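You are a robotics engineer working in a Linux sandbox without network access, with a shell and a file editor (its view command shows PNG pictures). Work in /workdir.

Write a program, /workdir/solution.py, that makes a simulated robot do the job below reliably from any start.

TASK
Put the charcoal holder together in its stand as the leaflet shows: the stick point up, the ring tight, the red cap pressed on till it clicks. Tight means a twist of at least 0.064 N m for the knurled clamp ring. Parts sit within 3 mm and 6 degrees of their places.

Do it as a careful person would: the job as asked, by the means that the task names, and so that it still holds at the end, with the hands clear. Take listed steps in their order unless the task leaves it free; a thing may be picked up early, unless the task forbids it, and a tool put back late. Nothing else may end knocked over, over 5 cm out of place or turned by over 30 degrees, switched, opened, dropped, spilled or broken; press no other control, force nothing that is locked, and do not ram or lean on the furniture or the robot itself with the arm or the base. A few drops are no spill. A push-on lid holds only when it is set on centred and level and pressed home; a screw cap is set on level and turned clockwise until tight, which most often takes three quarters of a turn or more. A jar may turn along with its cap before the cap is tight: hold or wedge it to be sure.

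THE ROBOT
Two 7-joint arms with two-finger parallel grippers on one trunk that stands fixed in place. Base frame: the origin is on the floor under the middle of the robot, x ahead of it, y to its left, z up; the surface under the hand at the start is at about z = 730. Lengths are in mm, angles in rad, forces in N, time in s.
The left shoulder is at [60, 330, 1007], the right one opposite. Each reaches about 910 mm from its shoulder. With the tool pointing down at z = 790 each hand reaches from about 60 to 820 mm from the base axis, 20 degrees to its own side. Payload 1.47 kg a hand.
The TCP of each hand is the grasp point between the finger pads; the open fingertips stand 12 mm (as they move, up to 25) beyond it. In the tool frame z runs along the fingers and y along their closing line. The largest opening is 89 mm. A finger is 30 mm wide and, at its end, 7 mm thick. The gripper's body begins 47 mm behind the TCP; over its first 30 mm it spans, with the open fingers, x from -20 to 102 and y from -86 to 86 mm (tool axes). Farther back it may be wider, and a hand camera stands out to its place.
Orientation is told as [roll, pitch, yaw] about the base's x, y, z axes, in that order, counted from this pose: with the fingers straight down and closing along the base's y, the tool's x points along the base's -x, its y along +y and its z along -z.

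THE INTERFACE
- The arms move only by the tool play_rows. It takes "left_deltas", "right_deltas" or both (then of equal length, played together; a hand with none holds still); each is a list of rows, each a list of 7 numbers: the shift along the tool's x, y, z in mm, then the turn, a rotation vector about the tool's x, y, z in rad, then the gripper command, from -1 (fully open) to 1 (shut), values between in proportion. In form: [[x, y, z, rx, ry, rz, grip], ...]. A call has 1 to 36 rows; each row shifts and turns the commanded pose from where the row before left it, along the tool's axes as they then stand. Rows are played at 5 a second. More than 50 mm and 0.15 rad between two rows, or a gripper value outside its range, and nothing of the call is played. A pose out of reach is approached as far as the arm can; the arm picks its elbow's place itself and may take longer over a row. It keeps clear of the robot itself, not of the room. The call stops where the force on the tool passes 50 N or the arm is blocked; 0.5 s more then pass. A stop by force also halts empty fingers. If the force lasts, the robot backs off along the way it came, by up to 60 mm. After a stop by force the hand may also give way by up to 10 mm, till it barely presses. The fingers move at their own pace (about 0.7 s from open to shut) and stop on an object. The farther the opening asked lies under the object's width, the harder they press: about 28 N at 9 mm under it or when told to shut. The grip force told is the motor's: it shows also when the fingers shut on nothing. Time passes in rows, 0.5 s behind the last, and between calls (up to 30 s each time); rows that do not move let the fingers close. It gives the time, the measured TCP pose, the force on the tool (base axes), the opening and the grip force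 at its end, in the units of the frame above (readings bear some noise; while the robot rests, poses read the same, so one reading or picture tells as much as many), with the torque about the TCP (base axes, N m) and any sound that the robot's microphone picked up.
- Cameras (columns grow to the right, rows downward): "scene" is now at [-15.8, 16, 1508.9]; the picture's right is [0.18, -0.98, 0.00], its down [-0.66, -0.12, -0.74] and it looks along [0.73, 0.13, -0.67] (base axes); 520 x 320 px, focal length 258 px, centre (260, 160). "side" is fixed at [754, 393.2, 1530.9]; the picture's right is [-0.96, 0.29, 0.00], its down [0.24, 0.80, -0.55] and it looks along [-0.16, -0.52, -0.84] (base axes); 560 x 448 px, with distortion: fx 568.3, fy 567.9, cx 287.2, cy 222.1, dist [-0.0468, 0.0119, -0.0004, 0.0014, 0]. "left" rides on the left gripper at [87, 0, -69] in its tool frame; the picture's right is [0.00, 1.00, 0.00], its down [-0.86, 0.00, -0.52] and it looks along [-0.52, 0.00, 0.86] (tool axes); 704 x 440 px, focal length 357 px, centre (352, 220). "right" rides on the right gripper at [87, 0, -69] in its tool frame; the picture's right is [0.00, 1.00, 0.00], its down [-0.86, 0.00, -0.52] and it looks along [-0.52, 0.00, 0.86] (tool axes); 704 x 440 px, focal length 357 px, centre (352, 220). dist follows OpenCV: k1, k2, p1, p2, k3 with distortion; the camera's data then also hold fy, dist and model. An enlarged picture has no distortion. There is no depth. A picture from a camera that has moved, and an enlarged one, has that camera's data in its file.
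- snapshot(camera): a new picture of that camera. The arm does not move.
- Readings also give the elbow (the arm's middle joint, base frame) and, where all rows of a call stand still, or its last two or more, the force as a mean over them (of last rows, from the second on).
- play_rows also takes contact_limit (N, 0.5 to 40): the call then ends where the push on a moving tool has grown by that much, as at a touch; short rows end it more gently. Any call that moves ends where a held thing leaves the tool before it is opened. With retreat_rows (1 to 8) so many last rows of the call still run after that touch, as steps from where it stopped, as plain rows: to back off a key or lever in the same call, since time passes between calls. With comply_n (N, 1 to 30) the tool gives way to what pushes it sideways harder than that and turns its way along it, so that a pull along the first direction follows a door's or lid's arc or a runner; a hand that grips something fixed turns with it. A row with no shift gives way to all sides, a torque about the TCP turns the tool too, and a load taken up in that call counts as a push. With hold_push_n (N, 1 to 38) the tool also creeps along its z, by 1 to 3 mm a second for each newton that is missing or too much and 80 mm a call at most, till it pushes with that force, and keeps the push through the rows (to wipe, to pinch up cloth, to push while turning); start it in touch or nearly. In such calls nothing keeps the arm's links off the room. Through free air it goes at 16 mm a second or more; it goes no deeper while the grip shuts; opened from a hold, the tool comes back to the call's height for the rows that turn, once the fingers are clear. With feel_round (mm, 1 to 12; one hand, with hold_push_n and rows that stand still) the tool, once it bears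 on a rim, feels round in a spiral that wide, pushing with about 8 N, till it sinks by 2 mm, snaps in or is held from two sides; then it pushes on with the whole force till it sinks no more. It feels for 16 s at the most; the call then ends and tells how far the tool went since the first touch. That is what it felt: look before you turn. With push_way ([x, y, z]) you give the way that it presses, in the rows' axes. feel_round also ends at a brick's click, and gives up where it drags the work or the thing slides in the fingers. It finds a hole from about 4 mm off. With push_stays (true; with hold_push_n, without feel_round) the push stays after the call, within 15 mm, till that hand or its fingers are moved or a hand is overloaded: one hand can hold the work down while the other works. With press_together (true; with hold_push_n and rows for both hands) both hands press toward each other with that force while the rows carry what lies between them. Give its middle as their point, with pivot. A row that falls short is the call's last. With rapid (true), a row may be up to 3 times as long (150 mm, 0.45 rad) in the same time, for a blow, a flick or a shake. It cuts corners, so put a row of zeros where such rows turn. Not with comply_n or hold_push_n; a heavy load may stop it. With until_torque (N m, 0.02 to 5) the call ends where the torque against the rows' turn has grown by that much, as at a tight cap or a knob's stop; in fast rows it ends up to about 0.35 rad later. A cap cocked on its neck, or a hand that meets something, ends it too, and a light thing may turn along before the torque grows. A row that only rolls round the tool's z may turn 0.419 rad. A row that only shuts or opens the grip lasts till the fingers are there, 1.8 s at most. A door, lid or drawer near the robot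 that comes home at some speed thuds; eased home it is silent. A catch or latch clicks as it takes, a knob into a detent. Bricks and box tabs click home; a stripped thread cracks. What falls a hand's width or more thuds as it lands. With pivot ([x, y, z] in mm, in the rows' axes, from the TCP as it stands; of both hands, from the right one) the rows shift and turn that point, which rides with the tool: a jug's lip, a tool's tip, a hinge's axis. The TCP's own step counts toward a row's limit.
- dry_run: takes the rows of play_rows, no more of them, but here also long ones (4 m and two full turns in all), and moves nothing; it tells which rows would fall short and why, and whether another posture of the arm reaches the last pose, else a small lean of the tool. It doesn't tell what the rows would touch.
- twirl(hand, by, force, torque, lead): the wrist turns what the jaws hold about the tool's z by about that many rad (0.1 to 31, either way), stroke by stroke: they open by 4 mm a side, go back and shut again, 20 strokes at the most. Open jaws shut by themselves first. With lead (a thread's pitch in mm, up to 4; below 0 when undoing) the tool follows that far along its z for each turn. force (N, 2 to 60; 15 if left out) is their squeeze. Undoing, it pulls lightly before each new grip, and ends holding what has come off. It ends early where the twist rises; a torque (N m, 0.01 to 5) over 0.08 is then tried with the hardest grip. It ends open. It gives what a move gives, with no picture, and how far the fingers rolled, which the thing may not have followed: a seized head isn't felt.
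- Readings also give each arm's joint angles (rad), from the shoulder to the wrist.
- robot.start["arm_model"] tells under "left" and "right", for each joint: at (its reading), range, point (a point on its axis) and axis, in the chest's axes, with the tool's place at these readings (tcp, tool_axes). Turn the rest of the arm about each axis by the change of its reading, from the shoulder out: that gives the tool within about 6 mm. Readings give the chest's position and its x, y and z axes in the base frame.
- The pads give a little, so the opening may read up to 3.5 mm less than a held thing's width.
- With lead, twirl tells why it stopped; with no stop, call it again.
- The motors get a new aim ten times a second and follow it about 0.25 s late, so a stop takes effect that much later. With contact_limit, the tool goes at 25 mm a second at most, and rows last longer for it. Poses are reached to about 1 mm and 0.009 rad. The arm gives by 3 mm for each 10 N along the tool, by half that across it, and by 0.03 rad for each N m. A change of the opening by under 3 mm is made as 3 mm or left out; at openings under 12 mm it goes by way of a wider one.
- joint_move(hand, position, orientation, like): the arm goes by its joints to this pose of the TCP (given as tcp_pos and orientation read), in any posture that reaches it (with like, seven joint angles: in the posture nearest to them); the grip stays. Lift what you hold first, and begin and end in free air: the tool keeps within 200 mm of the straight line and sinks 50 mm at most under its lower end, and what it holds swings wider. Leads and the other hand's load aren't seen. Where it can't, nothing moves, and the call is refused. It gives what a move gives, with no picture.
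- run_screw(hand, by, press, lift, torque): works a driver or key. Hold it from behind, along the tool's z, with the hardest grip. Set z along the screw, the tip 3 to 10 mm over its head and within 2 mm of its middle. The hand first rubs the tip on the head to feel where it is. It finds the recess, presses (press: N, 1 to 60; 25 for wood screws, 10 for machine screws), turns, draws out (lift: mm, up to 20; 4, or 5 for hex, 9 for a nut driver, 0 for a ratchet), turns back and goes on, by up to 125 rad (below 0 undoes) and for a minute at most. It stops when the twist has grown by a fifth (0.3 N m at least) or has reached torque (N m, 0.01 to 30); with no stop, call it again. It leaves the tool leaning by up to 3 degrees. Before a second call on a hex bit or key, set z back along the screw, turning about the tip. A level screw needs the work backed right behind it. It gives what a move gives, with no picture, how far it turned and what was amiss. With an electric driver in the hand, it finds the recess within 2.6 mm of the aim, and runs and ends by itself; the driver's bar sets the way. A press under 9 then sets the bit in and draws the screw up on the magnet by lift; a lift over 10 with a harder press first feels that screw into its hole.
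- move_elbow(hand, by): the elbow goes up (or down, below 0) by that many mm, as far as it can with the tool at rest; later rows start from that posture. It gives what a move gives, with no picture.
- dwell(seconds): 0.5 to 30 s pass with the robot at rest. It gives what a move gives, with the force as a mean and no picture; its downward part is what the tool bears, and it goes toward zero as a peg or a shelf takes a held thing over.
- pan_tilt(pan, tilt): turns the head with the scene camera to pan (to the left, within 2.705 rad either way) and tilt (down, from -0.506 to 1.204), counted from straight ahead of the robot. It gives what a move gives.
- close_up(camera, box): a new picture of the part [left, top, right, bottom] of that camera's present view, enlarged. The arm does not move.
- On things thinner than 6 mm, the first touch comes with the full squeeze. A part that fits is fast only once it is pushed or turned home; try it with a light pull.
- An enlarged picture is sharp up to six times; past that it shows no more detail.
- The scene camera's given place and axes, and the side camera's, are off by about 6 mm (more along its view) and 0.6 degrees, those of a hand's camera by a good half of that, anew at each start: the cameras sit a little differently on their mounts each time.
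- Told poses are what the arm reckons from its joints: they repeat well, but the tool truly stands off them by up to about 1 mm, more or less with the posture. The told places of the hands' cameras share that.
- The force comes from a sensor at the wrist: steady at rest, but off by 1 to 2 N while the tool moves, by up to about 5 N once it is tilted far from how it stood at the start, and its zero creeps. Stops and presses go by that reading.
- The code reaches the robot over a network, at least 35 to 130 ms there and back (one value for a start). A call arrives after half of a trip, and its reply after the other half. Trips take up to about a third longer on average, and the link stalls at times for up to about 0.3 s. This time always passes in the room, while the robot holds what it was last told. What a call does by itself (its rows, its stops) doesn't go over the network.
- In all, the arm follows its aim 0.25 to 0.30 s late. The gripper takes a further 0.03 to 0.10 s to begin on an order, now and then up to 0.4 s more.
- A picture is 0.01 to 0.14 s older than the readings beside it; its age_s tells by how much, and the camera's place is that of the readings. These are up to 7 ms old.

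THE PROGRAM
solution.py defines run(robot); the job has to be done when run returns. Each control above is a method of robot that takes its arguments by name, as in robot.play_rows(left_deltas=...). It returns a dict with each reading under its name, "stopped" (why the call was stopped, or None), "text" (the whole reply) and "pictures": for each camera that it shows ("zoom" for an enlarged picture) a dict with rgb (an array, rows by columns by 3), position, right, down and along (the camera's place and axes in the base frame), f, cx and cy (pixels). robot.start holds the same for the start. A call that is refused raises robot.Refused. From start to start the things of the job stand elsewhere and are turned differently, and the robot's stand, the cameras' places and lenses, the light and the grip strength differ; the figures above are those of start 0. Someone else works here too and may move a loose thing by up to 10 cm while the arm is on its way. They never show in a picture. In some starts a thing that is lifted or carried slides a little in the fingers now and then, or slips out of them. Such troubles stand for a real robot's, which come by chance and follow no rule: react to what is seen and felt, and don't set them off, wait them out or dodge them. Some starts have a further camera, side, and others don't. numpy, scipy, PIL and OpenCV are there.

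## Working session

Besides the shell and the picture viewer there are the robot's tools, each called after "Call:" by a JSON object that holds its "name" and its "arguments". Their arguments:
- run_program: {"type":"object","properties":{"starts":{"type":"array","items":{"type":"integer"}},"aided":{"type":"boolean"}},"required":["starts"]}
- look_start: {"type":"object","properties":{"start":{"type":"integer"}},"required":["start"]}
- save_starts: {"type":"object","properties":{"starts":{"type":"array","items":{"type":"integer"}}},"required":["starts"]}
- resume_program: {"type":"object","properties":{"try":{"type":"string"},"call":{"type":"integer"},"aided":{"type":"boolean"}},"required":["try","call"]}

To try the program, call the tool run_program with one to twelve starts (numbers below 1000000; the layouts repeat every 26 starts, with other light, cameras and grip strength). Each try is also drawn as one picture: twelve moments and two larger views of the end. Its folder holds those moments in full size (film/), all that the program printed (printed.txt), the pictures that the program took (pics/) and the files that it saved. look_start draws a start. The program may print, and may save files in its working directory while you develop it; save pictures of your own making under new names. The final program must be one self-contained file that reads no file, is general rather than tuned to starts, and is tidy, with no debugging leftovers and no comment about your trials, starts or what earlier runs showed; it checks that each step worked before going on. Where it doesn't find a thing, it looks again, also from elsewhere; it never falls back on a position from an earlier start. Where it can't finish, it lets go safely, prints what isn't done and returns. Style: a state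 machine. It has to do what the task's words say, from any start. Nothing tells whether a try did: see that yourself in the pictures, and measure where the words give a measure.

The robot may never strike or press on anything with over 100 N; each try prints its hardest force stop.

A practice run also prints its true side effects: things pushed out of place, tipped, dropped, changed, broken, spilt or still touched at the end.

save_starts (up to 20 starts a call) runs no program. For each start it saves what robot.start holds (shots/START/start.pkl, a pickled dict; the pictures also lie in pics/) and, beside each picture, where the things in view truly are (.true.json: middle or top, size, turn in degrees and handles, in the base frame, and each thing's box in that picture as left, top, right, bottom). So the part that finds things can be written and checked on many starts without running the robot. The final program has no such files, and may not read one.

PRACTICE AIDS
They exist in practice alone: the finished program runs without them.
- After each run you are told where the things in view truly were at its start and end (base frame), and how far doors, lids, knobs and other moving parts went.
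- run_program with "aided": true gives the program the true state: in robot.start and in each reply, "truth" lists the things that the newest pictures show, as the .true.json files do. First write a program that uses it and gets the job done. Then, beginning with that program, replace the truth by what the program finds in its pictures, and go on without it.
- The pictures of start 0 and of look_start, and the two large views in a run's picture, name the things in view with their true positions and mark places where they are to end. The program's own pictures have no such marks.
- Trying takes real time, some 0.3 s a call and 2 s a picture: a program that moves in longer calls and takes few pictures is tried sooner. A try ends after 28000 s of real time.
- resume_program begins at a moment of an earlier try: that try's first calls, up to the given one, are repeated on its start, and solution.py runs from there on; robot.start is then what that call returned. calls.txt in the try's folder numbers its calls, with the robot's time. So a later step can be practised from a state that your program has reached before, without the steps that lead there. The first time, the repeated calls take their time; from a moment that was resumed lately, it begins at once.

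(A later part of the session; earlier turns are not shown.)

```bash
cd /workdir && cat src/c_scene.py src/d_arms.py
```

```text
# ----------------------------------------------------------------------------------- the scene

HEX_TURNS = [a * UP for a in np.arange(6) * SIXTH / 6]
NO_TURN = HEX_TURNS[:1]


def blobs(mask, least):
    """The pixels of the mask's largest patches, if they have at least so many."""
    clean = cv2.morphologyEx(mask.astype(np.uint8), cv2.MORPH_OPEN, np.ones((5, 5)))
    _, labels, stats, _ = cv2.connectedComponentsWithStats(clean)
    order = 1 + np.argsort(-stats[1:, cv2.CC_STAT_AREA])
    return [np.argwhere(labels == k)[:, ::-1] for k in order[:4]
            if stats[k, cv2.CC_STAT_AREA] >= least]


def find_board(view):
    found = [(None, 0.35)]
    for pixels in blobs(view.colour("board"), 6000):
        flat = view.ground(pixels, TABLE + BOARD_TOP)[:, :2].astype(np.float32)
        (x, y), _, degrees = cv2.minAreaRect(flat)
        guess = Body(SHAPES["board"], Pose((x, y, TABLE), turn(math.radians(degrees) * UP)))
        turns = [(k * math.pi / 2 + off) * UP for k in range(4) for off in (-0.04, 0, 0.04)]
        found.append(locate([view], guess, (20, 20, 0), (5, 5, 1, 0, 0, 0.05), step=1.5,
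                            turns=turns))
    return max(found, key=lambda result: result[1])[0]


def find_stand(view):
    """The stand; unlike its pictures on the leaflet, it has the table round it."""
    found = [(None, 0.25)]
    for pixels in blobs(view.colour("stand"), 1500):
        x, y, _ = view.ground(pixels, TABLE + 15).mean(0)
        stand, quality = locate([view], Body(SHAPES["stand"], Pose((x, y, TABLE))), (18, 18, 0),
                                (3, 3, 0, 0, 0, 0.3), step=1, turns=HEX_TURNS)
        around = view.project(stand.pose.world(circle(56, 0, 5)[:, :3]))
        if view.sample(view.colour("table"), around[None]).mean() > 0.3:
            found.append((stand, quality))
    return max(found, key=lambda result: result[1])[0]


def free_depth(view):
    """How far ahead the table is seen to be free of the leaflet."""
    cells = np.stack(np.meshgrid(np.arange(400, 1100, 4), np.arange(-250, 251, 10), TABLE), -1)
    table = view.sample(view.colour("table"), view.project(cells[:, :, 0]))
    free = cv2.erode(table, np.ones((1, 3))) > 0.9
    depths = (free * cells[:, :, 0, 0]).max(1)
    return np.percentile(depths[depths > 0], 25) if depths.any() else None


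def near(body, other):
    return np.linalg.norm(body.middle - other.middle) < 25


def by_place(bodies):
    """The bodies in groups, each of those that are near its first."""
    if not bodies:
        return []
    return [[body for body in bodies if near(body, bodies[0])],
            *by_place([body for body in bodies if not near(body, bodies[0])])]


class Rest(enum.Enum):
    """How a loose part may rest, from the likeliest way on."""

    IN_PLACE = enum.auto()
    FALLEN = enum.auto()
    LEANING = enum.auto()

    def ways(self, name):
        """The part's axes, its floor's height, and its middle's height over that floor."""
        shape, sunk = SHAPES[name], PARTS[name].sunk
        leans = np.linspace(0, 2.1, round(shape.height / 3.5))[1:]
        tilts = {Rest.IN_PLACE: [0], Rest.FALLEN: [0, shape.lying_tilt], Rest.LEANING: leans}[self]
        for tilt in tilts:
            depth = sunk if tilt < 0.6 and self is not Rest.FALLEN else 0
            height = -((shape.skin - shape.middle) @ turn(tilt * Y)[2]).min()
            yaws = np.linspace(0, math.tau, 1 + int(shape.height * math.sin(tilt)), endpoint=False)
            spins = HEX_TURNS[::3 if tilt else 1] if shape.hexagonal else NO_TURN
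            for yaw, spin in itertools.product(yaws, spins):
                axes = turn(yaw * UP) @ turn(tilt * Y) @ turn(spin)
                yield axes, TABLE + BOARD_TOP, height - depth
                if self is not Rest.IN_PLACE:
                    yield axes, TABLE, height


class Scene:
    """What is known of the things on the table."""

    def __init__(self):
        self.bodies = {}
        self.built = []
        self.pegs = {}
        self.free_to = None

    def others(self, name):
        return [body for other, body in self.bodies.items() if other != name]

    def holder(self):
        """The stand and the parts that are in it."""
        return [self.bodies[name] for name in ("stand", *self.built)]

    def move_holder(self, motion):
        for name in ("stand", *self.built):
            self.bodies[name] = self.bodies[name].moved(motion)

    def note_peg(self, name):
        """Keeps in mind where on the board the part stood at first: a peg is under it."""
        if name in PEGS and name not in self.pegs:
            place = self.bodies["board"].pose.inverse() @ self.bodies[name].pose
            self.pegs[name] = Body(PEGS[name], place)

    def top(self, name=None):
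        """The height of the tallest thing, that one left out."""
        return max(body.top for body in self.others(name))

    def free_spot(self, name):
        """A place on the table well before all things, that one left out."""
        return np.array([min(body.skin[:, 0].min() for body in self.others(name)) - 120, 0, TABLE])

    def floor(self, points):
        """The height of the table or the board under the points."""
        local = self.bodies["board"].pose.local(points)
        return TABLE + BOARD_TOP * (abs(local[..., :2]) < SHAPES["board"].boxes[0, 1, :2]).all(-1)

    def seated(self, name):
        """The part as it would sit in the holder."""
        base = self.bodies[PARTS[name].base]
        x, y, _ = base.pose.world(base.shape.height * UP)
        pose = Pose((x, y, TABLE + PARTS[name].seat), self.bodies["stand"].pose.R)
        return Body(SHAPES[name], pose)

    def obstacles(self, name):
        """Points on everything but that part, with the leaflet as a wall that leans back."""
        wall = lattice((0, 400, 140), 10) + (self.free_to, 0, TABLE + 140)
        wall[:, 0] += 0.25 * (wall[:, 2] - TABLE)
        pegs = [peg.moved(self.bodies["board"].pose) for peg in self.pegs.values()]
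        return np.vstack([wall, *(body.skin for body in self.others(name) + pegs)])

    def colour(self, view, name):
        """A mask of the pixels with that part's colour, without the board's wooden rail."""
        return view.colour(name) * ~view.patch(Body(RAIL, self.bodies["board"].pose))

    def hunt(self, view, name, rest):
        """Likely poses of the loose part in a view from high up, the best first."""
        shape, mask = SHAPES[name], self.colour(view, name)
        known = [view.patch(self.bodies[other]) for other in self.bodies.keys() - {name, "board"}]
        colour = cv2.blur(mask * ~np.any(known, 0), (5, 5))
        pixels = np.argwhere(colour > 0.3)[:, ::-1]
        pixels = pixels[pixels.sum(1) % 2 == 0]
        spots = view.ground(pixels, TABLE + BOARD_TOP)
        pixels = pixels[view.shows(spots) & (spots[:, 0] < self.free_to + 40)]
        tiles = (pixels // 40) @ (1, 100)
        marks = [(-0.25, colour), (0.25, colour)]
        if name == "barrel" and rest is not Rest.IN_PLACE:
            brass_thread = cv2.blur(view.colour("collet"), (5, 5))
            marks.append((0.44, brass_thread))
        found = []
        for axes, floor, height in rest.ways(name):
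            middles = view.ground(pixels, floor + height)
            length = shape.height * axes[:, 2]
            supports = middles - np.clip(5 * axes[2, 2], -0.5, 0.5) * length
            likely = (self.floor(supports) == floor) & (middles[:, 0] < self.free_to)
            for along, mark in marks:
                spine = view.project(middles + along * length)
                u, v = np.clip(spine.round(), 0, view.size - 1).astype(int).T
                likely &= mark[v, u] > 0.2
            for tile in np.unique(tiles[likely]):
                spots = middles[likely & (tiles == tile)]
                first = spots[len(spots) // 2]
                body = Body(shape, Pose(first - axes @ shape.middle, axes))
                outline = view.outline(body, [self.bodies["board"]], gap=2.5)
                scores = outline.scores(spots - first, 0.9)
                found.append((scores.max(), body.shifted(spots[scores.argmax()] - first)))
        picked = []
        for _, body in sorted(found, key=lambda result: -result[0]):
            alike = sum(near(other, body) for other in picked)
            if len(picked) < 36 and alike < 9 and view.shows(body.skin[::5]).mean() > 0.7:
                picked.append(body)
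        fits = [self.refit([view], name, body, 2, rest) for body in picked]
        ranked = [(quality * math.sqrt(view.share(body, mask)), body) for body, quality in fits]
        return [body for rank, body in sorted(ranked, key=lambda result: -result[0]) if rank > 0.25]

    def refit(self, views, name, guess, window, rest=None):
        """The loose part near its supposed pose, and how well it fits."""
        doubt = (3, 3, 1, 0.005, 0.005, 0.1)
        if rest is Rest.LEANING:
            doubt = (3, 3, 3, 0.07, 0.07, 0.1)
            if len(views) > 1:
                guess, _ = locate(views, guess, (3, 3, 16), doubt, self.others(name),
                                  frame(unit(guess.middle - views[0].camera.p), X), step=1)
        body, quality = locate(views, guess, (window, window, 0), doubt, self.others(name))
        sunk = self.floor(body.middle) - body.bottom
        return body.shifted(sunk * UP) if 0 < sunk < 6 and not body.upright else body, quality


# ------------------------------------------------------------------------------------ the arms

TOOL_AT_ZERO = np.diag([-1.0, 1.0, -1.0])


def attitude(azimuth, tilt):
    """Tool axes with the fingers down, tilted toward `azimuth`, and the camera on that side."""
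    return turn(azimuth * UP) @ turn(-tilt * Y) @ np.diag([1.0, -1.0, -1.0])


def is_level(tool):
    """Whether the tool is so flat that the forearm has to come at it from the side."""
    return tool.axis[2] > -0.55


class Link:
    """The robot, with its newest readings and all that it has heard."""

    def __init__(self, robot):
        self.robot, self.readings, self.sounds = robot, dict(robot.start), []

    def call(self, control, **arguments):
        reply = getattr(self.robot, control)(**arguments)
        self.readings.update(reply)
        if reply.get("heard"):
            self.sounds.append(str(reply["heard"]))
        return reply


class Chain:
    """The joints of one arm."""

    def __init__(self, start, side):
        model = start["arm_model"][side]
        chest = Pose(start["chest position"], np.array(start["chest axes"]).T)
        self.at, self.limits = np.array(model["at"]), np.array(model["range"]) + (0.15, -0.15)
        self.points = chest.world(np.array(model["point"]))
        self.axes = unit(np.array(model["axis"])) @ chest.R.T
        self.tool = chest @ Pose(model["tcp"], np.array(model["tool_axes"]).T)
        self.shoulder, self.sign = self.points[0], (1 if side == "right" else -1)

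    def forward(self, angles):
        """The tool's pose, how it moves (mm, 200 times rad) with each joint, and the wrist."""
        motion, points, axes = Pose(), [], []
        for point, axis, Q in zip(self.points, self.axes,
                                  turn(self.axes * (angles - self.at)[:, None])):
            points.append(motion.world(point))
            axes.append(motion.R @ axis)
            motion = motion @ Pose(point - Q @ point, Q)
        tool = motion @ self.tool
        slopes = np.vstack([np.cross(axes, tool.p - points).T, 200 * np.transpose(axes)])
        return tool, slopes, points[5]

    def aside(self, tool):
        """How far the tool points to the left of the line from the shoulder."""
        return math.remainder(heading(tool.axis) - heading(tool.p - self.shoulder), math.tau)

    def solve(self, pose):
        """Joint angles for the pose with elbow and wrist up and the arm untwisted, or None."""
        twist = math.copysign(1.9, self.sign * self.aside(pose)) if is_level(pose) else 0
        angles = easy = np.array([self.sign * heading(pose.p - self.shoulder), 0.5, 0, 1.7,
                                  twist, 0.6, -twist])
        twists = np.array([0, 0, 1, 0, 1, 0, 0])
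        ease = 1 - 0.4 * twists
        for k in range(60):
            tool, slopes, wrist = self.forward(angles)
            miss = np.append(pose.p - tool.p,
                             200 * Rotation.from_matrix(pose.R @ tool.R.T).as_rotvec())
            if k > 15 and np.linalg.norm(miss) < 0.1:
                return angles if wrist[2] > tool.p[2] + 30 else None
            untwist = 0.3 * (easy - angles) * twists * (k < 15)
            eased = slopes * ease
            step = untwist + ease * (eased.T @ np.linalg.solve(eased @ eased.T + 25 * np.eye(6),
                                                               miss - slopes @ untwist))
            angles = np.clip(angles + step * 0.3 / max(0.3, abs(step).max()), *self.limits.T)
        return None


class Arm:
    """One arm with its gripper and its camera."""

    def __init__(self, link, side):
        self.link, self.side = link, side
        self.chain = Chain(link.robot.start, side)
        outward = -self.chain.sign
        self.home = Pose((600, 440 * outward, 1000), attitude(0.2 * outward, 0.45))
        self.mount, self.aim, self.grip = CAMERA_MOUNT, self.pose, -1.0

    def reading(self, name):
        return np.array(self.link.readings[f"{self.side}_{name}"], float)

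    @property
    def pose(self):
        turned = Rotation.from_euler("xyz", self.reading("orientation")).as_matrix()
        return Pose(self.reading("tcp_pos"), turned @ TOOL_AT_ZERO)

    @property
    def opening(self):
        return float(self.reading("width"))

    def azimuth(self, point):
        return heading(point - self.chain.shoulder)

    def play(self, rows, **limits):
        """Plays rows of shifts and turns; tells whether they ran to their end."""
        for k in range(0, len(rows), 36):
            some = [[*map(float, row), self.grip] for row in rows[k:k + 36]]
            if self.link.call("play_rows", **{f"{self.side}_deltas": some}, **limits)["stopped"]:
                self.aim = self.pose
                return False
            for row in some:
                self.aim = self.aim @ Pose(row[:3], turn(row[3:6]))
        return True

    def move(self, goal, step=30.0, **limits):
        """Goes straight to the pose, by `step` a row; tells whether nothing stopped it."""
        if np.linalg.norm(self.pose.p - self.aim.p) > 2:
            self.aim = self.pose
        way = self.aim.inverse() @ goal
        swing = Rotation.from_matrix(way.R).as_rotvec()
        n = math.ceil(max(np.linalg.norm(way.p) / step, np.linalg.norm(swing) / 0.12, 1))
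        rows = [np.append(way.p @ turn(swing * k / n), swing) / n for k in range(n)]
        return self.play(rows, **limits)

    def shift(self, shift, step=30.0, **limits):
        return self.move(self.aim.shifted(shift), step, **limits)

    def push(self, shift, rows=1):
        """Shifts the commanded pose so many times, however far the tool lags behind it."""
        return self.play([np.append(shift @ self.aim.R, (0, 0, 0))] * rows)

    def rise(self, z):
        """Goes straight up till the TCP is at least so high."""
        return self.pose.p[2] > z - 2 or self.shift((z - self.aim.p[2]) * UP)

    def settle(self, goal, point, **limits):
        """Goes to the pose and corrects till that point of the tool is where it should be."""
        free = self.move(goal, 10, **limits)
        for _ in range(4):
            miss = goal.world(point) - self.pose.world(point)
            if not free or np.linalg.norm(miss * (1, 1, 0.4)) < 0.3:
                break
            free = self.shift(0.7 * miss)
        return free

    def swing(self, goal):
        """Goes by the joints to a pose in free air; tells whether it got there."""
        angles = self.chain.solve(goal)
        if angles is None:
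            return False
        orientation = Rotation.from_matrix(goal.R @ TOOL_AT_ZERO).as_euler("xyz")
        try:
            reply = self.link.call("joint_move", hand=self.side, position=goal.p.tolist(),
                                   orientation=orientation.tolist(), like=angles.tolist())
        except self.link.robot.Refused:
            return False
        self.aim = self.pose if reply["stopped"] else goal
        return not reply["stopped"]

    def travel(self, goal):
        """Does the same, if need be by way of an easy posture or along a straight line."""
        if self.chain.solve(goal) is None:
            return False
        halfway = np.append((self.pose.p + goal.p)[:2] / 2, max(self.pose.p[2], goal.p[2]))
        easy = Pose(halfway, attitude(self.azimuth(halfway), 0.3))
        return (self.swing(goal) or (self.swing(easy) and self.swing(goal))
                or (not is_level(goal) and self.move(goal, contact_limit=8)
                    and np.linalg.norm(self.pose.p - goal.p) < 5))

    def open(self, opening):
        """Sets the opening; 0 shuts the fingers on what is between them."""
        self.grip = max(-1.0, 1 - 2 * opening / FULL_OPENING)
        self.play([np.zeros(6)])

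    def rest(self, seconds=0.5):
        """Lets the arm come to rest; gives the force on the tool."""
        self.link.call("dwell", seconds=seconds)
        return self.reading("ft_force")

    def view(self, picture):
        return View(picture, self.pose @ self.mount, Body(fingers(self.opening, 0.7), self.pose))

    def snapshot(self):
        self.rest()
        return self.link.call("snapshot", camera=self.side)["pictures"][self.side]

    def look(self):
        return self.view(self.snapshot())

    def zoom(self, points, margin):
        """An enlarged view that takes in the points and `margin` mm round them."""
        wide = self.view(self.link.robot.start["pictures"][self.side])
        pixels = wide.project(points)
        pad = margin * wide.scale(points).mean()
        low, high = pixels.min(0) - pad, pixels.max(0) + pad
        half = wide.size / 2 * np.clip(((high - low) / wide.size).max(), 1 / 6, 1)
        middle = np.clip((low + high) / 2, half, wide.size - half)
        box = np.concatenate([middle - half, middle + half]).round().astype(int).tolist()
        return self.view(self.link.call("close_up", camera=self.side, box=box)["pictures"]["zoom"])


# ------------------------------------------------------------------------------------ planning

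# on_part: the tool's pose in the part's axes.
Grasp = namedtuple("Grasp", "arm opening on_part")
SKEWS = (0, -0.4, 0.4, -0.8, 0.8)
REGRASP_COST = 6
SWING_ROOM = 140


def cheapest(option):
    return option[0]


def pinched(tool, body):
    """The body's pose in the tool's axes once the fingers have shut on it."""
    local = tool.inverse() @ body.pose
    axis, along = unit(local.axis * (1, 0, 1)), local.local(20 * UP)[2]
    return Pose(local.world(along * UP) * (1, 0, 1) - along * axis, frame(axis, local.R @ X))


def span(tool, body):
    """The least opening at which the fingers go round the body."""
    x, y, _ = tool.local(body.skin).T
    return 2 * abs(y[abs(x) < 16]).max(initial=body.shape.radius)


def lowest_finger(tool, opening):
    """The height of the fingertips' lowest corner."""
    side = opening / 2 + 7
    corners = itertools.product((-15, 15), (-side, side), [fingertip(opening)])
    return tool.world(np.array(list(corners)))[:, 2].min()


def gap_cost(tool, opening, points, for_fingers):
    """How narrow the hand's way down to this pose is; the fingers mind only `for_fingers`."""
    corners = np.array([corner for box in PALM.boxes for corner in itertools.product(*box.T)])
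    gap = tool.world(corners)[:, 2].min() - TABLE
    for up in (0, 15, 40):
        local = tool.shifted(up * UP).local(points)
        near = for_fingers & (np.linalg.norm(local, axis=1) < 100)
        gap = min(gap, fingers(opening).distance(local[near]).min(initial=99),
                  PALM.distance(local[local[:, 2] < -35]).min(initial=99))
        if gap < 1:
            return math.inf
    return 0.3 * max(0, 7 - gap)


def reach_cost(arm, tool):
    """How far the arm has to stretch to come down to this pose; infinite if it can't."""
    postures = [arm.chain.solve(tool.shifted(up * UP)) for up in (0, 950 - tool.p[2])]
    if any(angles is None for angles in postures):
        return math.inf
    return 3 * max(0, 1.05 - min(angles[3] for angles in postures))


def upright_grips(scene, name, arm):
    """Poses of the tool on a standing part, each with a cost."""
    body, part = scene.bodies[name], PARTS[name]
    grip, straight = part.grip, arm.azimuth(body.middle)
    if np.linalg.norm((body.middle - scene.bodies["stand"].middle)[:2]) < 10:
        grip = max(grip, TABLE + part.mouth + 3 - body.pose.p[2])
    offs = np.array([0, -0.35, 0.35, -0.7, 0.7])
    if body.shape.hexagonal:
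        offs = (heading(body.pose.R @ Y) - straight) % SIXTH - np.array([0, SIXTH])
    corner = np.array([-15, 0, fingertip(2 * body.shape.radius)])
    for tilt, off in itertools.product((0.55, 0.7, 0.85), offs):
        axes = frame(body.pose.axis, turn((straight + off) * UP) @ X) @ attitude(0, tilt)
        yield Pose(body.pose.world(grip * UP) - axes @ corner, axes), abs(off) + 3 * (tilt - 0.55)


def lying_grips(scene, name):
    """The same for a lying part: from above, with the fingertips just clear of its floor.
    Where there is no room for a square grip, the hand may stand askew to the part."""
    body = scene.bodies[name]
    shape, axis = body.shape, body.pose.axis
    floor, tip = max(body.bottom, scene.floor(body.middle)), fingertip(2 * shape.radius)
    heights = np.arange(shape.height)
    thick = body.pose.world(np.outer(heights[shape.radius_at(heights) > 0.9 * shape.radius], UP))
    steps = np.arange(-2, 3)
    for way, lean, roll, skew in itertools.product((1, -1), 0.2 * steps, 0.15 * steps, SKEWS):
        across = turn(skew * UP) @ frame(way * axis, turn(roll * axis) @ -UP)
        axes, down = across @ attitude(0, math.pi / 2 + lean), across[:, 0]
        cost = 2 * abs(lean + 0.2) + 3 * abs(roll) + (12 + 5 * abs(skew) if skew else 0)
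        for along in np.arange(-8, shape.height + 8, 5):
            tool = Pose(body.pose.world(along * UP) - tip * axes[:, 2], axes)
            room = (floor + 1 - lowest_finger(tool, 2 * shape.radius + 8)) / down[2]
            tool = tool.shifted(min(room, shape.radius) * down)
            x, _, z = tool.local(thick).T
            gripped = np.count_nonzero((abs(x) < 15) & (z < tip - 1.5))
            if gripped > 5:
                yield tool, cost + 0.12 * max(0, 18 - gripped)


def early_release(name, tool, opening):
    """How far over its seat the part has to be let go, for the fingers to stay out of it."""
    return TABLE + PARTS[name].mouth + 3 - lowest_finger(tool, opening)


def way_in(scene, name, arm, place, hold, points):
    """Two poses of the tool before `place`, or None: one high enough to swing the arm to, and
    one under it from which the camera sees both the held part and the holder."""
    ahead, foot = unit(place.axis * (1, 1, 0)), (place @ hold).p
    low, high, offsets = TABLE + PARTS[name].entry + 20, scene.top(name) + 20, [-50 * ahead]
    if is_level(place):
        high += SWING_ROOM
        offsets = [side * np.cross(UP, ahead) - 75 * ahead for side in (90, -90)]
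    for offset in sorted(offsets, key=lambda offset: offset @ (foot - arm.chain.shoulder)):
        poses = [place.shifted(offset + (z - foot[2]) * UP) for z in (high, low)]
        tall = points[:, 2] > low - 8
        if (np.linalg.norm((points[tall] - foot - offset)[:, :2], axis=1).min() > 25
                and gap_cost(poses[1], 40, points, tall) < math.inf
                and all(arm.chain.solve(pose) is not None for pose in poses)):
            return poses
    return None


def best_placing(scene, name, arm, hold):
    """The cost of the best way to set the held part into the holder, and that way."""
    part, seat, best = PARTS[name], scene.seated(name).pose, (math.inf, None)
    lift = max(0, early_release(name, seat @ hold.inverse(), 20))
    if lift > part.slide or hold.axis[0] < 0 or abs(hold.axis[1]) > 0.2:
        return best
    points = scene.obstacles(name)
    off_holder = np.linalg.norm((points - seat.p)[:, :2], axis=1) > 47
    tools = [seat.turned(spin * UP, seat.p).shifted(lift * UP) @ hold.inverse()
             for spin in np.arange(0, 6, 1 if SHAPES[name].hexagonal else 1 / 3) * SIXTH]
    offs = [abs(abs(arm.chain.aside(tool)) - (1.2 if is_level(tool) else 0)) for tool in tools]
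    for off, tool in sorted(zip(offs, tools), key=cheapest):
        if off >= min(1.2, best[0]):
            break
        cost = off + gap_cost(tool, 2 * SHAPES[name].radius + 20, points, off_holder)
        if cost < best[0]:
            cost += reach_cost(arm, tool)
        way = cost < best[0] and way_in(scene, name, arm, tool, hold, points)
        if way:
            best = cost, way
    return best[0] + 0.05 * lift, best[1]


def plan_grasp(scene, name, arms, failed):
    """The best way to take the loose part, if any. The first arm is preferred, so is a grip in
    which the part can go straight in, and poses of the tool near `failed` ones are shunned."""
    body, points = scene.bodies[name], scene.obstacles(name)
    beside = points[:, 2] > max(body.bottom, scene.floor(body.middle)) + 2
    if body.upright:
        beside &= np.linalg.norm((points - body.middle)[:, :2], axis=1) > 14
    options, lying = [], [] if body.upright else list(lying_grips(scene, name))
    for arm in arms:
        for tool, cost in upright_grips(scene, name, arm) if body.upright else lying:
            tries = sum(np.linalg.norm(tool.p - other.p) + 40 * np.linalg.norm(tool.R - other.R) < 9
                        for other in failed)
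            options.append((cost + 0.3 * arms.index(arm) + 2 * tries, arm, tool))
    best = (math.inf, None)
    for cost, arm, tool in sorted(options, key=cheapest):
        if cost >= best[0]:
            break
        width, shut = span(tool, body), 2 * body.shape.radius
        narrow, opening = min((extra + gap_cost(tool, width + play, points, beside), width + play)
                              for extra, play in ((0, 20), (0.5, 12), (1.2, 7), (2, 4)))
        cost += narrow + 0.1 * (width - shut)
        if cost < best[0]:
            cost += reach_cost(arm, tool)
        if cost < best[0] and width > shut + 1:
            cost += gap_cost(tool, shut, points, beside)
        elif cost < best[0]:
            cost += min(REGRASP_COST, best_placing(scene, name, arm, pinched(tool, body))[0])
        best = min(best, (cost, Grasp(arm, opening, body.pose.inverse() @ tool)), key=cheapest)
    return best[1]
```

```bash
cd /workdir && sed -n 1,420p src/e_job.py
```

```text
# --------------------------------------------------------------------------- the state machine

class State(enum.Enum):
    PREPARE = enum.auto()    # measure where the hand cameras sit
    SURVEY = enum.auto()     # find the things from high up
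    APPROACH = enum.auto()   # come down over the next part, looking at it on the way
    GRASP = enum.auto()      # take it and lift it
    CARRY = enum.auto()      # bring it before the holder
    SET_DOWN = enum.auto()   # lay it on the free table, if it cannot go in as it is held
    AIM = enum.auto()        # measure it in the fingers, and the place that it goes to
    INSERT = enum.auto()     # feel it into place and let go
    CHECK = enum.auto()      # see that it sits as it should
    TIGHTEN = enum.auto()    # screw the ring tight
    PRESS = enum.auto()      # press the cap till it clicks
    CLEAR = enum.auto()      # put down what is held, and take the hands away
    END = enum.auto()


LOOKOUTS = [(580, 0), (660, 140), (660, -140), (440, 0), (540, 330), (540, -330)]
PROBES = [(0, 0), (1.3, 0), (-1.3, 0), (0, 1.3), (0, -1.3), (2.6, 0), (-2.6, 0), (4, 0), (-4, 0)]
TILTS = (0, 0.2, 0.35, 0.5, 0.65)
MOST_VISITS = 15
FITS, FITS_SURELY = 0.38, 0.55
TIGHT_TORQUE = 0.1
STROKE = 1.0
HARDEST_PRESS = 47
Sighting = namedtuple("Sighting", "quality body rest view")


class Job:
    """Each state is the method of its name, which gives the next state."""

    def __init__(self, robot):
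        self.link = Link(robot)
        self.arms = [Arm(self.link, side) for side in ("left", "right")]
        self.scene = Scene()
        self.finished = []
        self.plan = self.hold = self.taken_at = self.goal = self.trouble = None
        self.failed_looks, self.failed_inserts, self.failed_grips = 0, 0, []
        self.screwed, self.twist_felt = 0.0, False

    def run(self):
        state, visits = State.PREPARE, Counter()
        while state is not State.END:
            visits[state, self.part] += 1
            if visits[state, self.part] > MOST_VISITS:
                state = self.give_up(f"'{state.name.lower()}' keeps failing for the {self.part}")
            try:
                state = getattr(self, state.name.lower())()
            except self.link.robot.Refused as refusal:
                state = State.END if state is State.CLEAR else self.give_up(f"refused: {refusal}")
        missing = [part.step for name, part in PARTS.items() if name not in self.finished]
        if missing:
            print(f"Not done: {'; '.join(missing)} ({self.trouble}).")
        else:
            print("Done: the holder is put together, the ring tight, the cap clicked on.")

    # ---- helpers

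    @property
    def part(self):
        """The part that is being worked on."""
        return next((name for name in PARTS if name not in self.finished), "cap")

    def give_up(self, trouble):
        self.trouble = trouble
        return State.CLEAR

    def again(self, trouble, state=State.SURVEY):
        print(f"{self.part}: {trouble}")
        return state

    def hands(self):
        """Both arms, the one at work first."""
        return sorted(self.arms, key=lambda arm: arm is not self.arm)

    def holds(self):
        return self.taken_at is not None and self.arm.opening > 4

    def safe_height(self):
        """A height of the TCP at which the hand, with what it holds, is clear of all things."""
        if not self.scene.bodies:
            return self.arm.pose.p[2]
        return self.scene.top() + (120 if self.holds() else 80)

    def go(self, arm, pose):
        """Takes a hand over the things to the pose, and the other one out of its way."""
        self.arm.rise(self.safe_height())
        if is_level(self.arm.pose):
            self.arm.shift(SWING_ROOM * UP)
        if is_level(self.arm.pose) or arm is not self.arm:
            self.arm.travel(self.arm.home)
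            self.arm = arm
        return arm.travel(pose)

    def lost(self):
        self.taken_at = None
        self.scene.bodies.pop(self.part, None)
        width = max(self.arm.opening, 2 * SHAPES[self.part].radius)
        self.arm.open(min(self.plan.opening, width + 12))
        self.arm.rise(self.safe_height())
        self.arm.rest(4)
        return self.again("it has left the fingers")

    def let_go(self):
        self.arm.open(self.arm.opening + 18)
        self.taken_at = None
        self.arm.shift(15 * UP, 5)

    def find_other(self, view, name):
        """A later part as it stands or lies in the wide view, or None."""
        hunts = (self.scene.hunt(view, name, rest) for rest in (Rest.IN_PLACE, Rest.FALLEN))
        return next(itertools.chain.from_iterable(hunts), None)

    def find_next(self, view):
        """The next part, or None. Its likely poses in the wide view are tried in enlarged ones,
        and from a second point of view if it is not plainly in its place."""
        scene, name, arm, sightings = self.scene, self.part, self.arm, []

        def sight(views, guess, rest):
            body, quality = scene.refit(views, name, guess, 8, rest)
            if rest is not Rest.IN_PLACE:
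                ends = ends_fit(views, body, scene.others(name))
                quality = min(quality, ends + 0.3 if name == "barrel" else 2 * ends - 0.3)
            quality *= min(1, view.share(body, scene.colour(view, name)) / 0.4)
            plain = all(close.shows(body.skin).mean() > 0.7 for close in views)
            return Sighting(plain * quality - 0.08 * (rest is Rest.LEANING), body, rest, views[0])

        for rest in Rest:
            for guesses in by_place(scene.hunt(view, name, rest))[:3]:
                close = arm.zoom(np.vstack([guess.skin for guess in guesses]), 10)
                sightings += [sight([close], guess, rest) for guess in guesses]
            sightings.sort(key=lambda sighting: -sighting.quality)
            if sightings and sightings[0].quality > FITS_SURELY + 0.1 * (rest is Rest.FALLEN):
                break
        if not sightings or sightings[0].quality < FITS - 0.08:
            return None
        best = sightings[0]
        if best.rest is not Rest.IN_PLACE or best.quality < FITS_SURELY:
            arm.shift(math.copysign(90, best.body.middle[1] - arm.aim.p[1]) * Y)
            arm.rest()
            second = arm.zoom(best.body.skin, 20)
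            best = max((sight([other.view, second], other.body, other.rest)
                        for other in sightings[:10] if near(other.body, best.body)),
                       key=lambda sighting: sighting.quality)
        return best.body if best.quality > FITS else None

    def find_holder(self, view):
        """Finds the stand in a wide view, and with it the parts that are in it."""
        stand = find_stand(view)
        if stand and self.scene.built:
            self.scene.move_holder(Pose(stand.pose.p - self.scene.bodies["stand"].pose.p))
        elif stand:
            self.scene.bodies["stand"] = stand
        return stand is not None

    def sight_holder(self, name):
        """Measures where that piece of the holder is now; tells whether it was seen."""
        guess = self.scene.bodies[name]
        close = self.arm.zoom(guess.skin[guess.skin[:, 2] > guess.top - 12], 10)
        hiding = [body for body in self.scene.holder() if body is not guess]
        spin = 0.3 if guess.shape.hexagonal else 0
        turns = HEX_TURNS if guess.shape.hexagonal else NO_TURN
        mark = Body(SOCKET, guess.pose) if name == "stand" else guess
        body, quality = locate([close], mark, (6, 6, 0), (3, 3, 0, 0, 0, spin), hiding, turns=turns)
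        if quality > FITS:
            self.scene.move_holder(Pose(body.pose.p - guess.pose.p))
            self.scene.bodies[name] = Body(guess.shape, body.pose)
        return quality > FITS

    def sight_held(self):
        """The held part's pose, or None if it is not seen between the fingers."""
        tool = self.arm.pose
        guess = Body(SHAPES[self.part], tool @ self.hold)
        close = self.arm.zoom(np.vstack([guess.skin, guess.skin - 12 * UP]), 6)
        axes = frame(guess.pose.axis, tool.axis)
        spin = 0.05 if guess.shape.hexagonal else 0
        steady = locate([close], guess, (1.5, 1, 0), (1, 1, 1, 0.003, 0.02, spin), axes=axes)
        doubt, swings = (3, 1, 4, 0.03, 0.05, spin), np.outer((0, -0.12, 0.12), axes[:, 1])
        rough = [locate([close], guess.shifted(slide * axes[:, 2]), (6, 0, 4), doubt, axes=axes,
                        turns=swings)[0] for slide in (-24, -16, -8, 0, 8)]
        spins = [axes @ vector for vector in (HEX_TURNS if spin else NO_TURN)]
        slid = max((locate([close], body, (1, 0.5, 1), doubt, axes=axes, turns=spins)
                    for body in rough), key=lambda fit: fit[1])
        slid = locate([close], slid[0], (0, 0, 0), doubt, axes=axes)
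        body, quality = slid if slid[1] > steady[1] + 0.08 else steady
        return body.pose if quality > FITS else None

    def come_over(self, opening, swing):
        """Brings a hand over the part in the holder, as steep as it can be while it turns by
        `swing` to either side, and measures the part; tells whether that went well."""
        body = self.scene.bodies[self.part]
        above = body.pose.world((body.shape.height + 60) * UP)
        for tilt, arm in itertools.product(TILTS, self.arms):
            poses = [Pose(above, attitude(arm.azimuth(above) + off, tilt))
                     for off in (0, -swing, swing)]
            if all(arm.chain.solve(pose) is not None for pose in poses):
                if not self.go(arm, poses[0]):
                    return False
                arm.open(opening)
                arm.rest()
                return self.sight_holder(self.part)
        return False

    def twirl_ring(self, by, torque):
        """Screws with the wrist; gives the turn made, and whether the twist rose to tight."""
        turned, stopped = 0.0, None
        for _ in range(4):
            if stopped or turned > abs(by) - 1:
                break
            reply = self.link.call("twirl", hand=self.arm.side, by=by - math.copysign(turned, by),
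                                   force=15, lead=math.copysign(1, by), torque=torque)
            turned += abs(reply["fingers rolled"])
            stopped = reply["stopped"]
        self.arm.aim = self.arm.pose
        return turned, "torque" in (stopped or "")

    def stroke_ring(self, by, torque):
        """Does the same with a leaning hand, which goes round the ring in short strokes."""
        arm, middle, way = self.arm, self.arm.aim, math.copysign(1, by)
        start, end = (middle.turned(side * way * STROKE / 2 * UP, middle.p) for side in (1, -1))
        turned, stops = 0.0, 0
        while turned < abs(by) and stops < 2:
            arm.move(start)
            arm.open(0)
            stops = 0 if arm.move(end, until_torque=1.3 * torque) else stops + 1
            turned += abs(math.remainder(heading(start.axis) - heading(arm.pose.axis), math.tau))
            arm.open(38)
        return turned, stops == 2

    def clicked(self):
        return any("snap" in sound or "click" in sound for sound in self.link.sounds)

    # ---- states

    def prepare(self):
        for arm in self.arms:
            arm.open(FULL_OPENING)
            for shift in ((0, 0, 0), (-100, 0, 0), (-60, 120 * arm.chain.sign, -40)):
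                mount = arm.travel(arm.home.shifted(shift)) and measure_mount(arm.snapshot())
                if mount:
                    arm.mount = mount
                    break
            else:
                return self.give_up(f"the {arm.side} camera does not show its fingers")
        return State.SURVEY

    def survey(self):
        scene = self.scene
        if self.failed_looks >= len(LOOKOUTS):
            return self.give_up(f"the {self.part} or its place cannot be found or reached")
        x, y = LOOKOUTS[self.failed_looks]
        self.failed_looks += 1
        arm = self.arm if y == 0 or self.holds() else self.arms[y < 0]
        if not self.go(arm, Pose((x, y, 1010), attitude(0, 0.55))):
            return State.SURVEY
        if self.holds():
            return State.CARRY if self.find_holder(arm.look()) else State.SURVEY
        self.taken_at = None
        arm.open(FULL_OPENING)
        view = arm.look()
        board = find_board(view)
        if board and ("board" not in scene.bodies or view.shows(board.skin[::9]).mean() > 0.8):
            scene.bodies["board"] = board
        if scene.free_to is None or x >= LOOKOUTS[0][0]:
            scene.free_to = free_depth(view) or scene.free_to
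        self.find_holder(view)
        if not {"stand", "board"} <= scene.bodies.keys():
            return self.again("the stand or the board is not in sight")
        if self.part in scene.built:
            return State.CHECK
        for name in sorted(PARTS, key=lambda name: name == self.part and self.plan is not None):
            if name not in scene.built:
                body = scene.bodies.pop(name, None)
                if not body or view.shows(body.skin).all():
                    body = self.find_other(view, name)
                if body:
                    scene.bodies[name] = body
        scene.bodies.pop(self.part, None)
        body = self.find_next(view)
        if body:
            scene.bodies[self.part] = body
            return State.APPROACH
        may_be_in = self.hold is not None and self.failed_looks == 1
        return self.again("not in sight", State.CHECK if may_be_in else State.SURVEY)

    def approach(self):
        scene, name = self.scene, self.part
        if name not in scene.bodies:
            return State.SURVEY
        plan = plan_grasp(scene, name, self.hands(), self.failed_grips)
        if plan is None:
            return self.again("no hand can get at it as it seems to lie")
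        self.plan, body = plan, scene.bodies[name]
        tool = body.pose @ plan.on_part
        self.failed_grips.append(tool)
        if not self.go(plan.arm, tool.shifted((self.safe_height() - tool.p[2]) * UP)):
            return self.again("the way to it is barred")
        self.arm.open(plan.opening)
        for window in (7, 3):
            self.arm.rest()
            body, quality = scene.refit([self.arm.zoom(body.skin, window + 4)], name, body, window)
            if quality < FITS:
                return self.again("it is not where it was")
            scene.bodies[name] = body
            tool = body.pose @ plan.on_part
            above = (body.top + 10 - lowest_finger(tool, plan.opening)) * UP
            if not self.arm.move(tool.shifted(above), 10, contact_limit=6):
                return self.again("the hand met something")
        self.failed_looks = 0
        return State.GRASP

    def grasp(self):
        scene, name, arm = self.scene, self.part, self.arm
        body = scene.bodies[name]
        tool = body.pose @ self.plan.on_part
        if body.upright:
            arm.move(tool, 5, contact_limit=5)
        elif arm.move(tool.shifted(4 * UP), 4, contact_limit=4):
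            arm.shift(-6 * UP, 0.7, contact_limit=2)
        if arm.pose.p[2] > tool.p[2] + 4:
            return self.again("the fingers met something")
        arm.open(0)
        if not 2 * body.shape.radius - 4.5 < arm.opening < span(tool, body) + 4.5:
            return self.lost()
        askew = arm.opening > 2 * body.shape.radius + 4.5
        self.taken_at = arm.pose
        self.hold = arm.pose.inverse() @ body.pose if askew else pinched(arm.pose, body)
        self.failed_inserts, self.failed_grips = 0, []
        self.link.sounds.clear()
        scene.note_peg(name)
        if name in scene.built:
            scene.built.remove(name)
        arm.shift(20 * (body.pose.axis if body.upright else UP), 5)
        return State.CARRY

    def carry(self):
        scene, name, arm, hold = self.scene, self.part, self.arm, self.hold
        if not self.holds():
            return self.lost()
        _, way = best_placing(scene, name, arm, hold)
        if way is None:
            return State.SET_DOWN
        high, low = way
        clear = scene.top(name) + 20
        arm.rise(arm.pose.p[2] + clear - Body(SHAPES[name], arm.pose @ hold).bottom)
        if self.holds() and is_level(high) and not is_level(arm.pose):
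            back = np.clip(arm.pose.p[0] - scene.free_spot(name)[0], 0, 100)
            arm.shift(SWING_ROOM * UP - back * X)
        there = self.holds() and arm.travel(high)
        down = there and arm.move(low, 10, contact_limit=5)
        arm.rest()
        if not self.holds():
            return self.lost()
        if not there:
            return self.again("it cannot be brought to the holder so", State.SET_DOWN)
        return State.AIM if down else self.again("it met something on the way")

    def set_down(self):
        scene, name, arm = self.scene, self.part, self.arm
        held = Body(SHAPES[name], self.taken_at @ self.hold)
        tilt = 0 if held.upright else held.shape.lying_tilt
        level = self.taken_at.turned((tilt - held.tilt) * unit(np.cross(UP, held.pose.axis)), UP)
        spot = scene.free_spot(name)
        for way in (-arm.chain.sign * math.pi / 2, 0, arm.chain.sign * math.pi / 2):
            tool = level.turned((way - heading(level.R @ X)) * UP, UP)
            held = Body(held.shape, tool @ self.hold)
            tool = tool.shifted((spot - held.middle) * (1, 1, 0) + (TABLE - held.bottom) * UP)
            if self.go(arm, tool.shifted((self.safe_height() - tool.p[2]) * UP)):
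                break
        else:
            return self.give_up(f"the {name} cannot be brought to the holder")
        if arm.move(tool.shifted(30 * UP), 20):
            arm.shift(-34 * UP, 1.5, contact_limit=2)
        if not self.holds():
            return self.lost()
        scene.bodies[name] = Body(held.shape, arm.pose @ self.hold)
        self.let_go()
        self.hold = None
        return State.SURVEY

    def aim(self):
        scene, name, arm = self.scene, self.part, self.arm
        held = self.sight_held()
        if held:
            self.hold = arm.pose.inverse() @ held
        else:
            print(f"{name}: not made out in the fingers, going by feel")
            held = arm.pose @ self.hold
        if not self.sight_holder(PARTS[name].base):
            return self.again("the holder is not where it was")
        seat = scene.seated(name).pose
        axes = frame(UP, held.R @ X)
        if SHAPES[name].hexagonal:
            axes = turn(math.remainder(heading(seat.R @ X) - heading(axes @ X), SIXTH) * UP) @ axes
        self.goal = Pose(seat.p, axes)
        self.failed_looks = 0
        return State.INSERT

    def insert(self):
        name, arm, hold = self.part, self.arm, self.hold
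        part, home = PARTS[name], self.goal @ hold.inverse()
        lift = max(-3, early_release(name, home, arm.opening))
        hover = part.entry + 4 - part.seat
        sight_line = frame(UP, self.goal.p - arm.pose.world(CAMERA_MOUNT.p * UP))

        def over_seat():
            return arm.pose.world(hold.p)[2] - self.goal.p[2]

        arm.move(home.shifted(max(over_seat(), hover + 10) * UP), 20)
        for probe in PROBES:
            arm.settle(home.shifted(sight_line @ (*probe, hover)), hold.p, contact_limit=4)
            for limit in (3, 5, 8):
                arm.shift((lift - over_seat()) * UP, 1.2, contact_limit=limit)
                if not self.holds():
                    return self.lost()
                if over_seat() < max(lift, 0) + 3.5:
                    self.let_go()
                    self.scene.bodies[name] = self.scene.seated(name)
```

```bash
cd /workdir && sed -n 420,900p src/e_job.py; cat build.sh; cat t55.py
```

```text
                    self.scene.bodies[name] = self.scene.seated(name)
                    return State.CHECK
                if over_seat() > part.entry - part.seat - 1:
                    break
            arm.shift(max(0, hover - over_seat()) * UP, 3)
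        self.failed_inserts += 1
        return self.again("it does not go in",
                          State.CARRY if self.failed_inserts % 3 else State.SET_DOWN)

    def check(self):
        scene, name = self.scene, self.part
        guess = scene.seated(name)
        top = guess.pose.world(guess.shape.height * UP)
        views = []
        for back in (0, 90):
            for arm in self.hands():
                axes = attitude(arm.azimuth(top), 0.6)
                pose = Pose(top + 75 * UP - back * unit(axes[:, 2] * (1, 1, 0)), axes)
                if arm.chain.solve(pose) is not None and self.go(arm, pose):
                    arm.open(60)
                    arm.rest()
                    views.append(arm.zoom(np.vstack([guess.skin, top + 15 * UP]), 6))
                    break
        if name in scene.built:
            scene.built.remove(name)
        turns = HEX_TURNS if guess.shape.hexagonal else NO_TURN
        body, quality = locate(views, guess.shifted(7 * UP), (4, 4, 12), (2, 2, 3, 0.01, 0.01, 0.1),
                               scene.holder(), turns=turns)
        proud = body.pose.p[2] - guess.pose.p[2]
        felt_in = name in scene.bodies
        lowest = -3 if name == "collet" else -5    # the barrel's thread looks like a sunk collet
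        if quality < (FITS if felt_in else 0.5) or proud < lowest:
            scene.bodies.pop(name, None)
            return self.again("not seen in the holder")
        scene.bodies[name] = body
        self.failed_looks = 0
        if proud > 3:
            return self.again("it stands too high", State.APPROACH)
        scene.move_holder(Pose((body.pose.p - guess.pose.p) * (1, 1, 0)))
        scene.built.append(name)
        if name == "ring" and not (self.twist_felt and (self.screwed > 12 or proud < -1.8)):
            return State.TIGHTEN
        if name == "cap" and not self.clicked():
            return State.PRESS
        self.finished.append(name)
        self.hold = None
        return State.CLEAR if name == "cap" else State.APPROACH

    def tighten(self):
        if not self.come_over(44, STROKE / 2):
            return self.again("it is not where it was")
        arm, ring = self.arm, self.scene.bodies["ring"]
        tool = Pose(ring.pose.p + 30 * UP, arm.aim.R)
        arm.move(tool.shifted(40 * UP), 10)
        if not arm.settle(tool, np.zeros(3), contact_limit=5):
            return self.again("the fingers met something", State.CHECK)
        screw = self.twirl_ring if tool.axis[2] < -0.999 else self.stroke_ring
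        if self.twist_felt:
            print("ring: it jams before the end of its thread, and is turned back")
            screw(-self.screwed - 2, 1.3 * TIGHT_TORQUE)
            self.screwed, self.twist_felt = 0.0, False
        else:
            turned, self.twist_felt = screw(26.0, TIGHT_TORQUE)
            self.screwed += turned
        arm.open(44)
        return State.CHECK

    def press(self):
        if not self.come_over(44, 0):
            return self.again("it is not where it was")
        arm, cap = self.arm, self.scene.bodies["cap"]
        arm.open(0)
        point = np.array([0 if arm.aim.axis[2] < -0.999 else -14, 0, fingertip(0)])
        top = cap.pose.world(cap.shape.height * UP)
        arm.settle(Pose(top + 5 * UP - arm.aim.R @ point, arm.aim.R), point, contact_limit=5)
        unloaded = arm.rest()[2]
        arm.shift(-10 * UP, 1, contact_limit=3)
        steps = 0
        while (not self.clicked() and steps < 50
               and arm.reading("ft_force")[2] - unloaded < HARDEST_PRESS):
            drift = (top - arm.pose.world(point)) * (1, 1, 0)
            arm.push(0.25 * drift - 1.5 * UP)
            steps += 1
        arm.push(5 * UP, rows=2 + steps // 3)
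        return State.CHECK

    def clear(self):
        arm = self.arm
        if self.holds():
            self.go(arm, self.taken_at.shifted((self.safe_height() - self.taken_at.p[2]) * UP))
            arm.move(self.taken_at, 4, contact_limit=3)
            self.let_go()
        self.go(arm, arm.home)
        return State.END


def run(robot):
    Job(robot).run()
#!/bin/sh
# build.sh [dev [extra.py]]
cd /workdir; cat src/[a-e]_*.py > core.py
if [ "$1" = dev ]; then cat core.py src/z_dev.py $2 > solution.py; else cp core.py solution.py; fi
python -c "import ast;ast.parse(open('solution.py').read())"
from vw import *
import sys
from multiprocessing import Pool
name=sys.argv[1]
def one(run):
    out=[]
    try: M=load(run)
    except Exception: return out
    for i,m in enumerate(M):
        if m['state']!='survey' or m['part']!=name or m['f']>400: continue
        t=m['truth'].get(name)
        if not t or t['tilt']<60 or t['centre'][2]<700: continue
        W=view(m); S=scene(m); S.bodies.pop(name,None); c=np.array(t['centre'],float)
        if not W.shows(c[None])[0]: continue
        Z=[view(z) for z in M[i+1:i+12] if z['state']=='survey' and z['f']>400 and np.allclose(z['cam'][0],m['cam'][0],atol=1)]
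        G=[g for g in S.hunt(W,name,C.Rest.FALLEN) if np.linalg.norm(g.middle-c)<12]
        best=None
        for g in G[:6]:
            V=[z for z in Z if z.shows(g.skin).mean()>0.7][:1]
            if V:
                b,q=S.refit(V,name,g,8,C.Rest.FALLEN)
                if not best or q>best[0]: best=q,b,V[0]
        if not best: print(run[5:],m['n'],t['centre'],'no candidate',len(G),len(Z),flush=True); continue
        q,b,v=best; o=v.outline(b,S.others(name),gap=1); E=[]
        for end in (0,b.shape.height):
            p=o.part(abs(b.pose.local(o.points)[:,2]-end)<14); E+=[C.align([p],b.middle,(0,0,0),np.zeros(6))[1]]
        print(run[5:],m['n'],t['centre'],'q %.2f share %.2f err %.1f'%(q,W.share(b,S.colour(W,name)),np.linalg.norm(b.middle-c)),np.array(E),flush=True)
        p=v.project(b.middle).astype(int); im=draw(v,[b]); x=np.clip(p[0]-176,0,352); y=np.clip(p[1]-110,0,220)
        im=np.ascontiguousarray(im[y:y+220,x:x+352]); cv2.putText(im,f"{run[-3:]} {m['n']} {q:.2f}",(4,18),0,0.55,(255,255,0),2); out.append(im)
    return out
if __name__=='__main__':
    I=sum(Pool(2).map(one,sorted(glob.glob('runs/03[0235]*'),reverse=True),1),[])
    sheet(I[:16],'o.jpg',4,0.65)
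```

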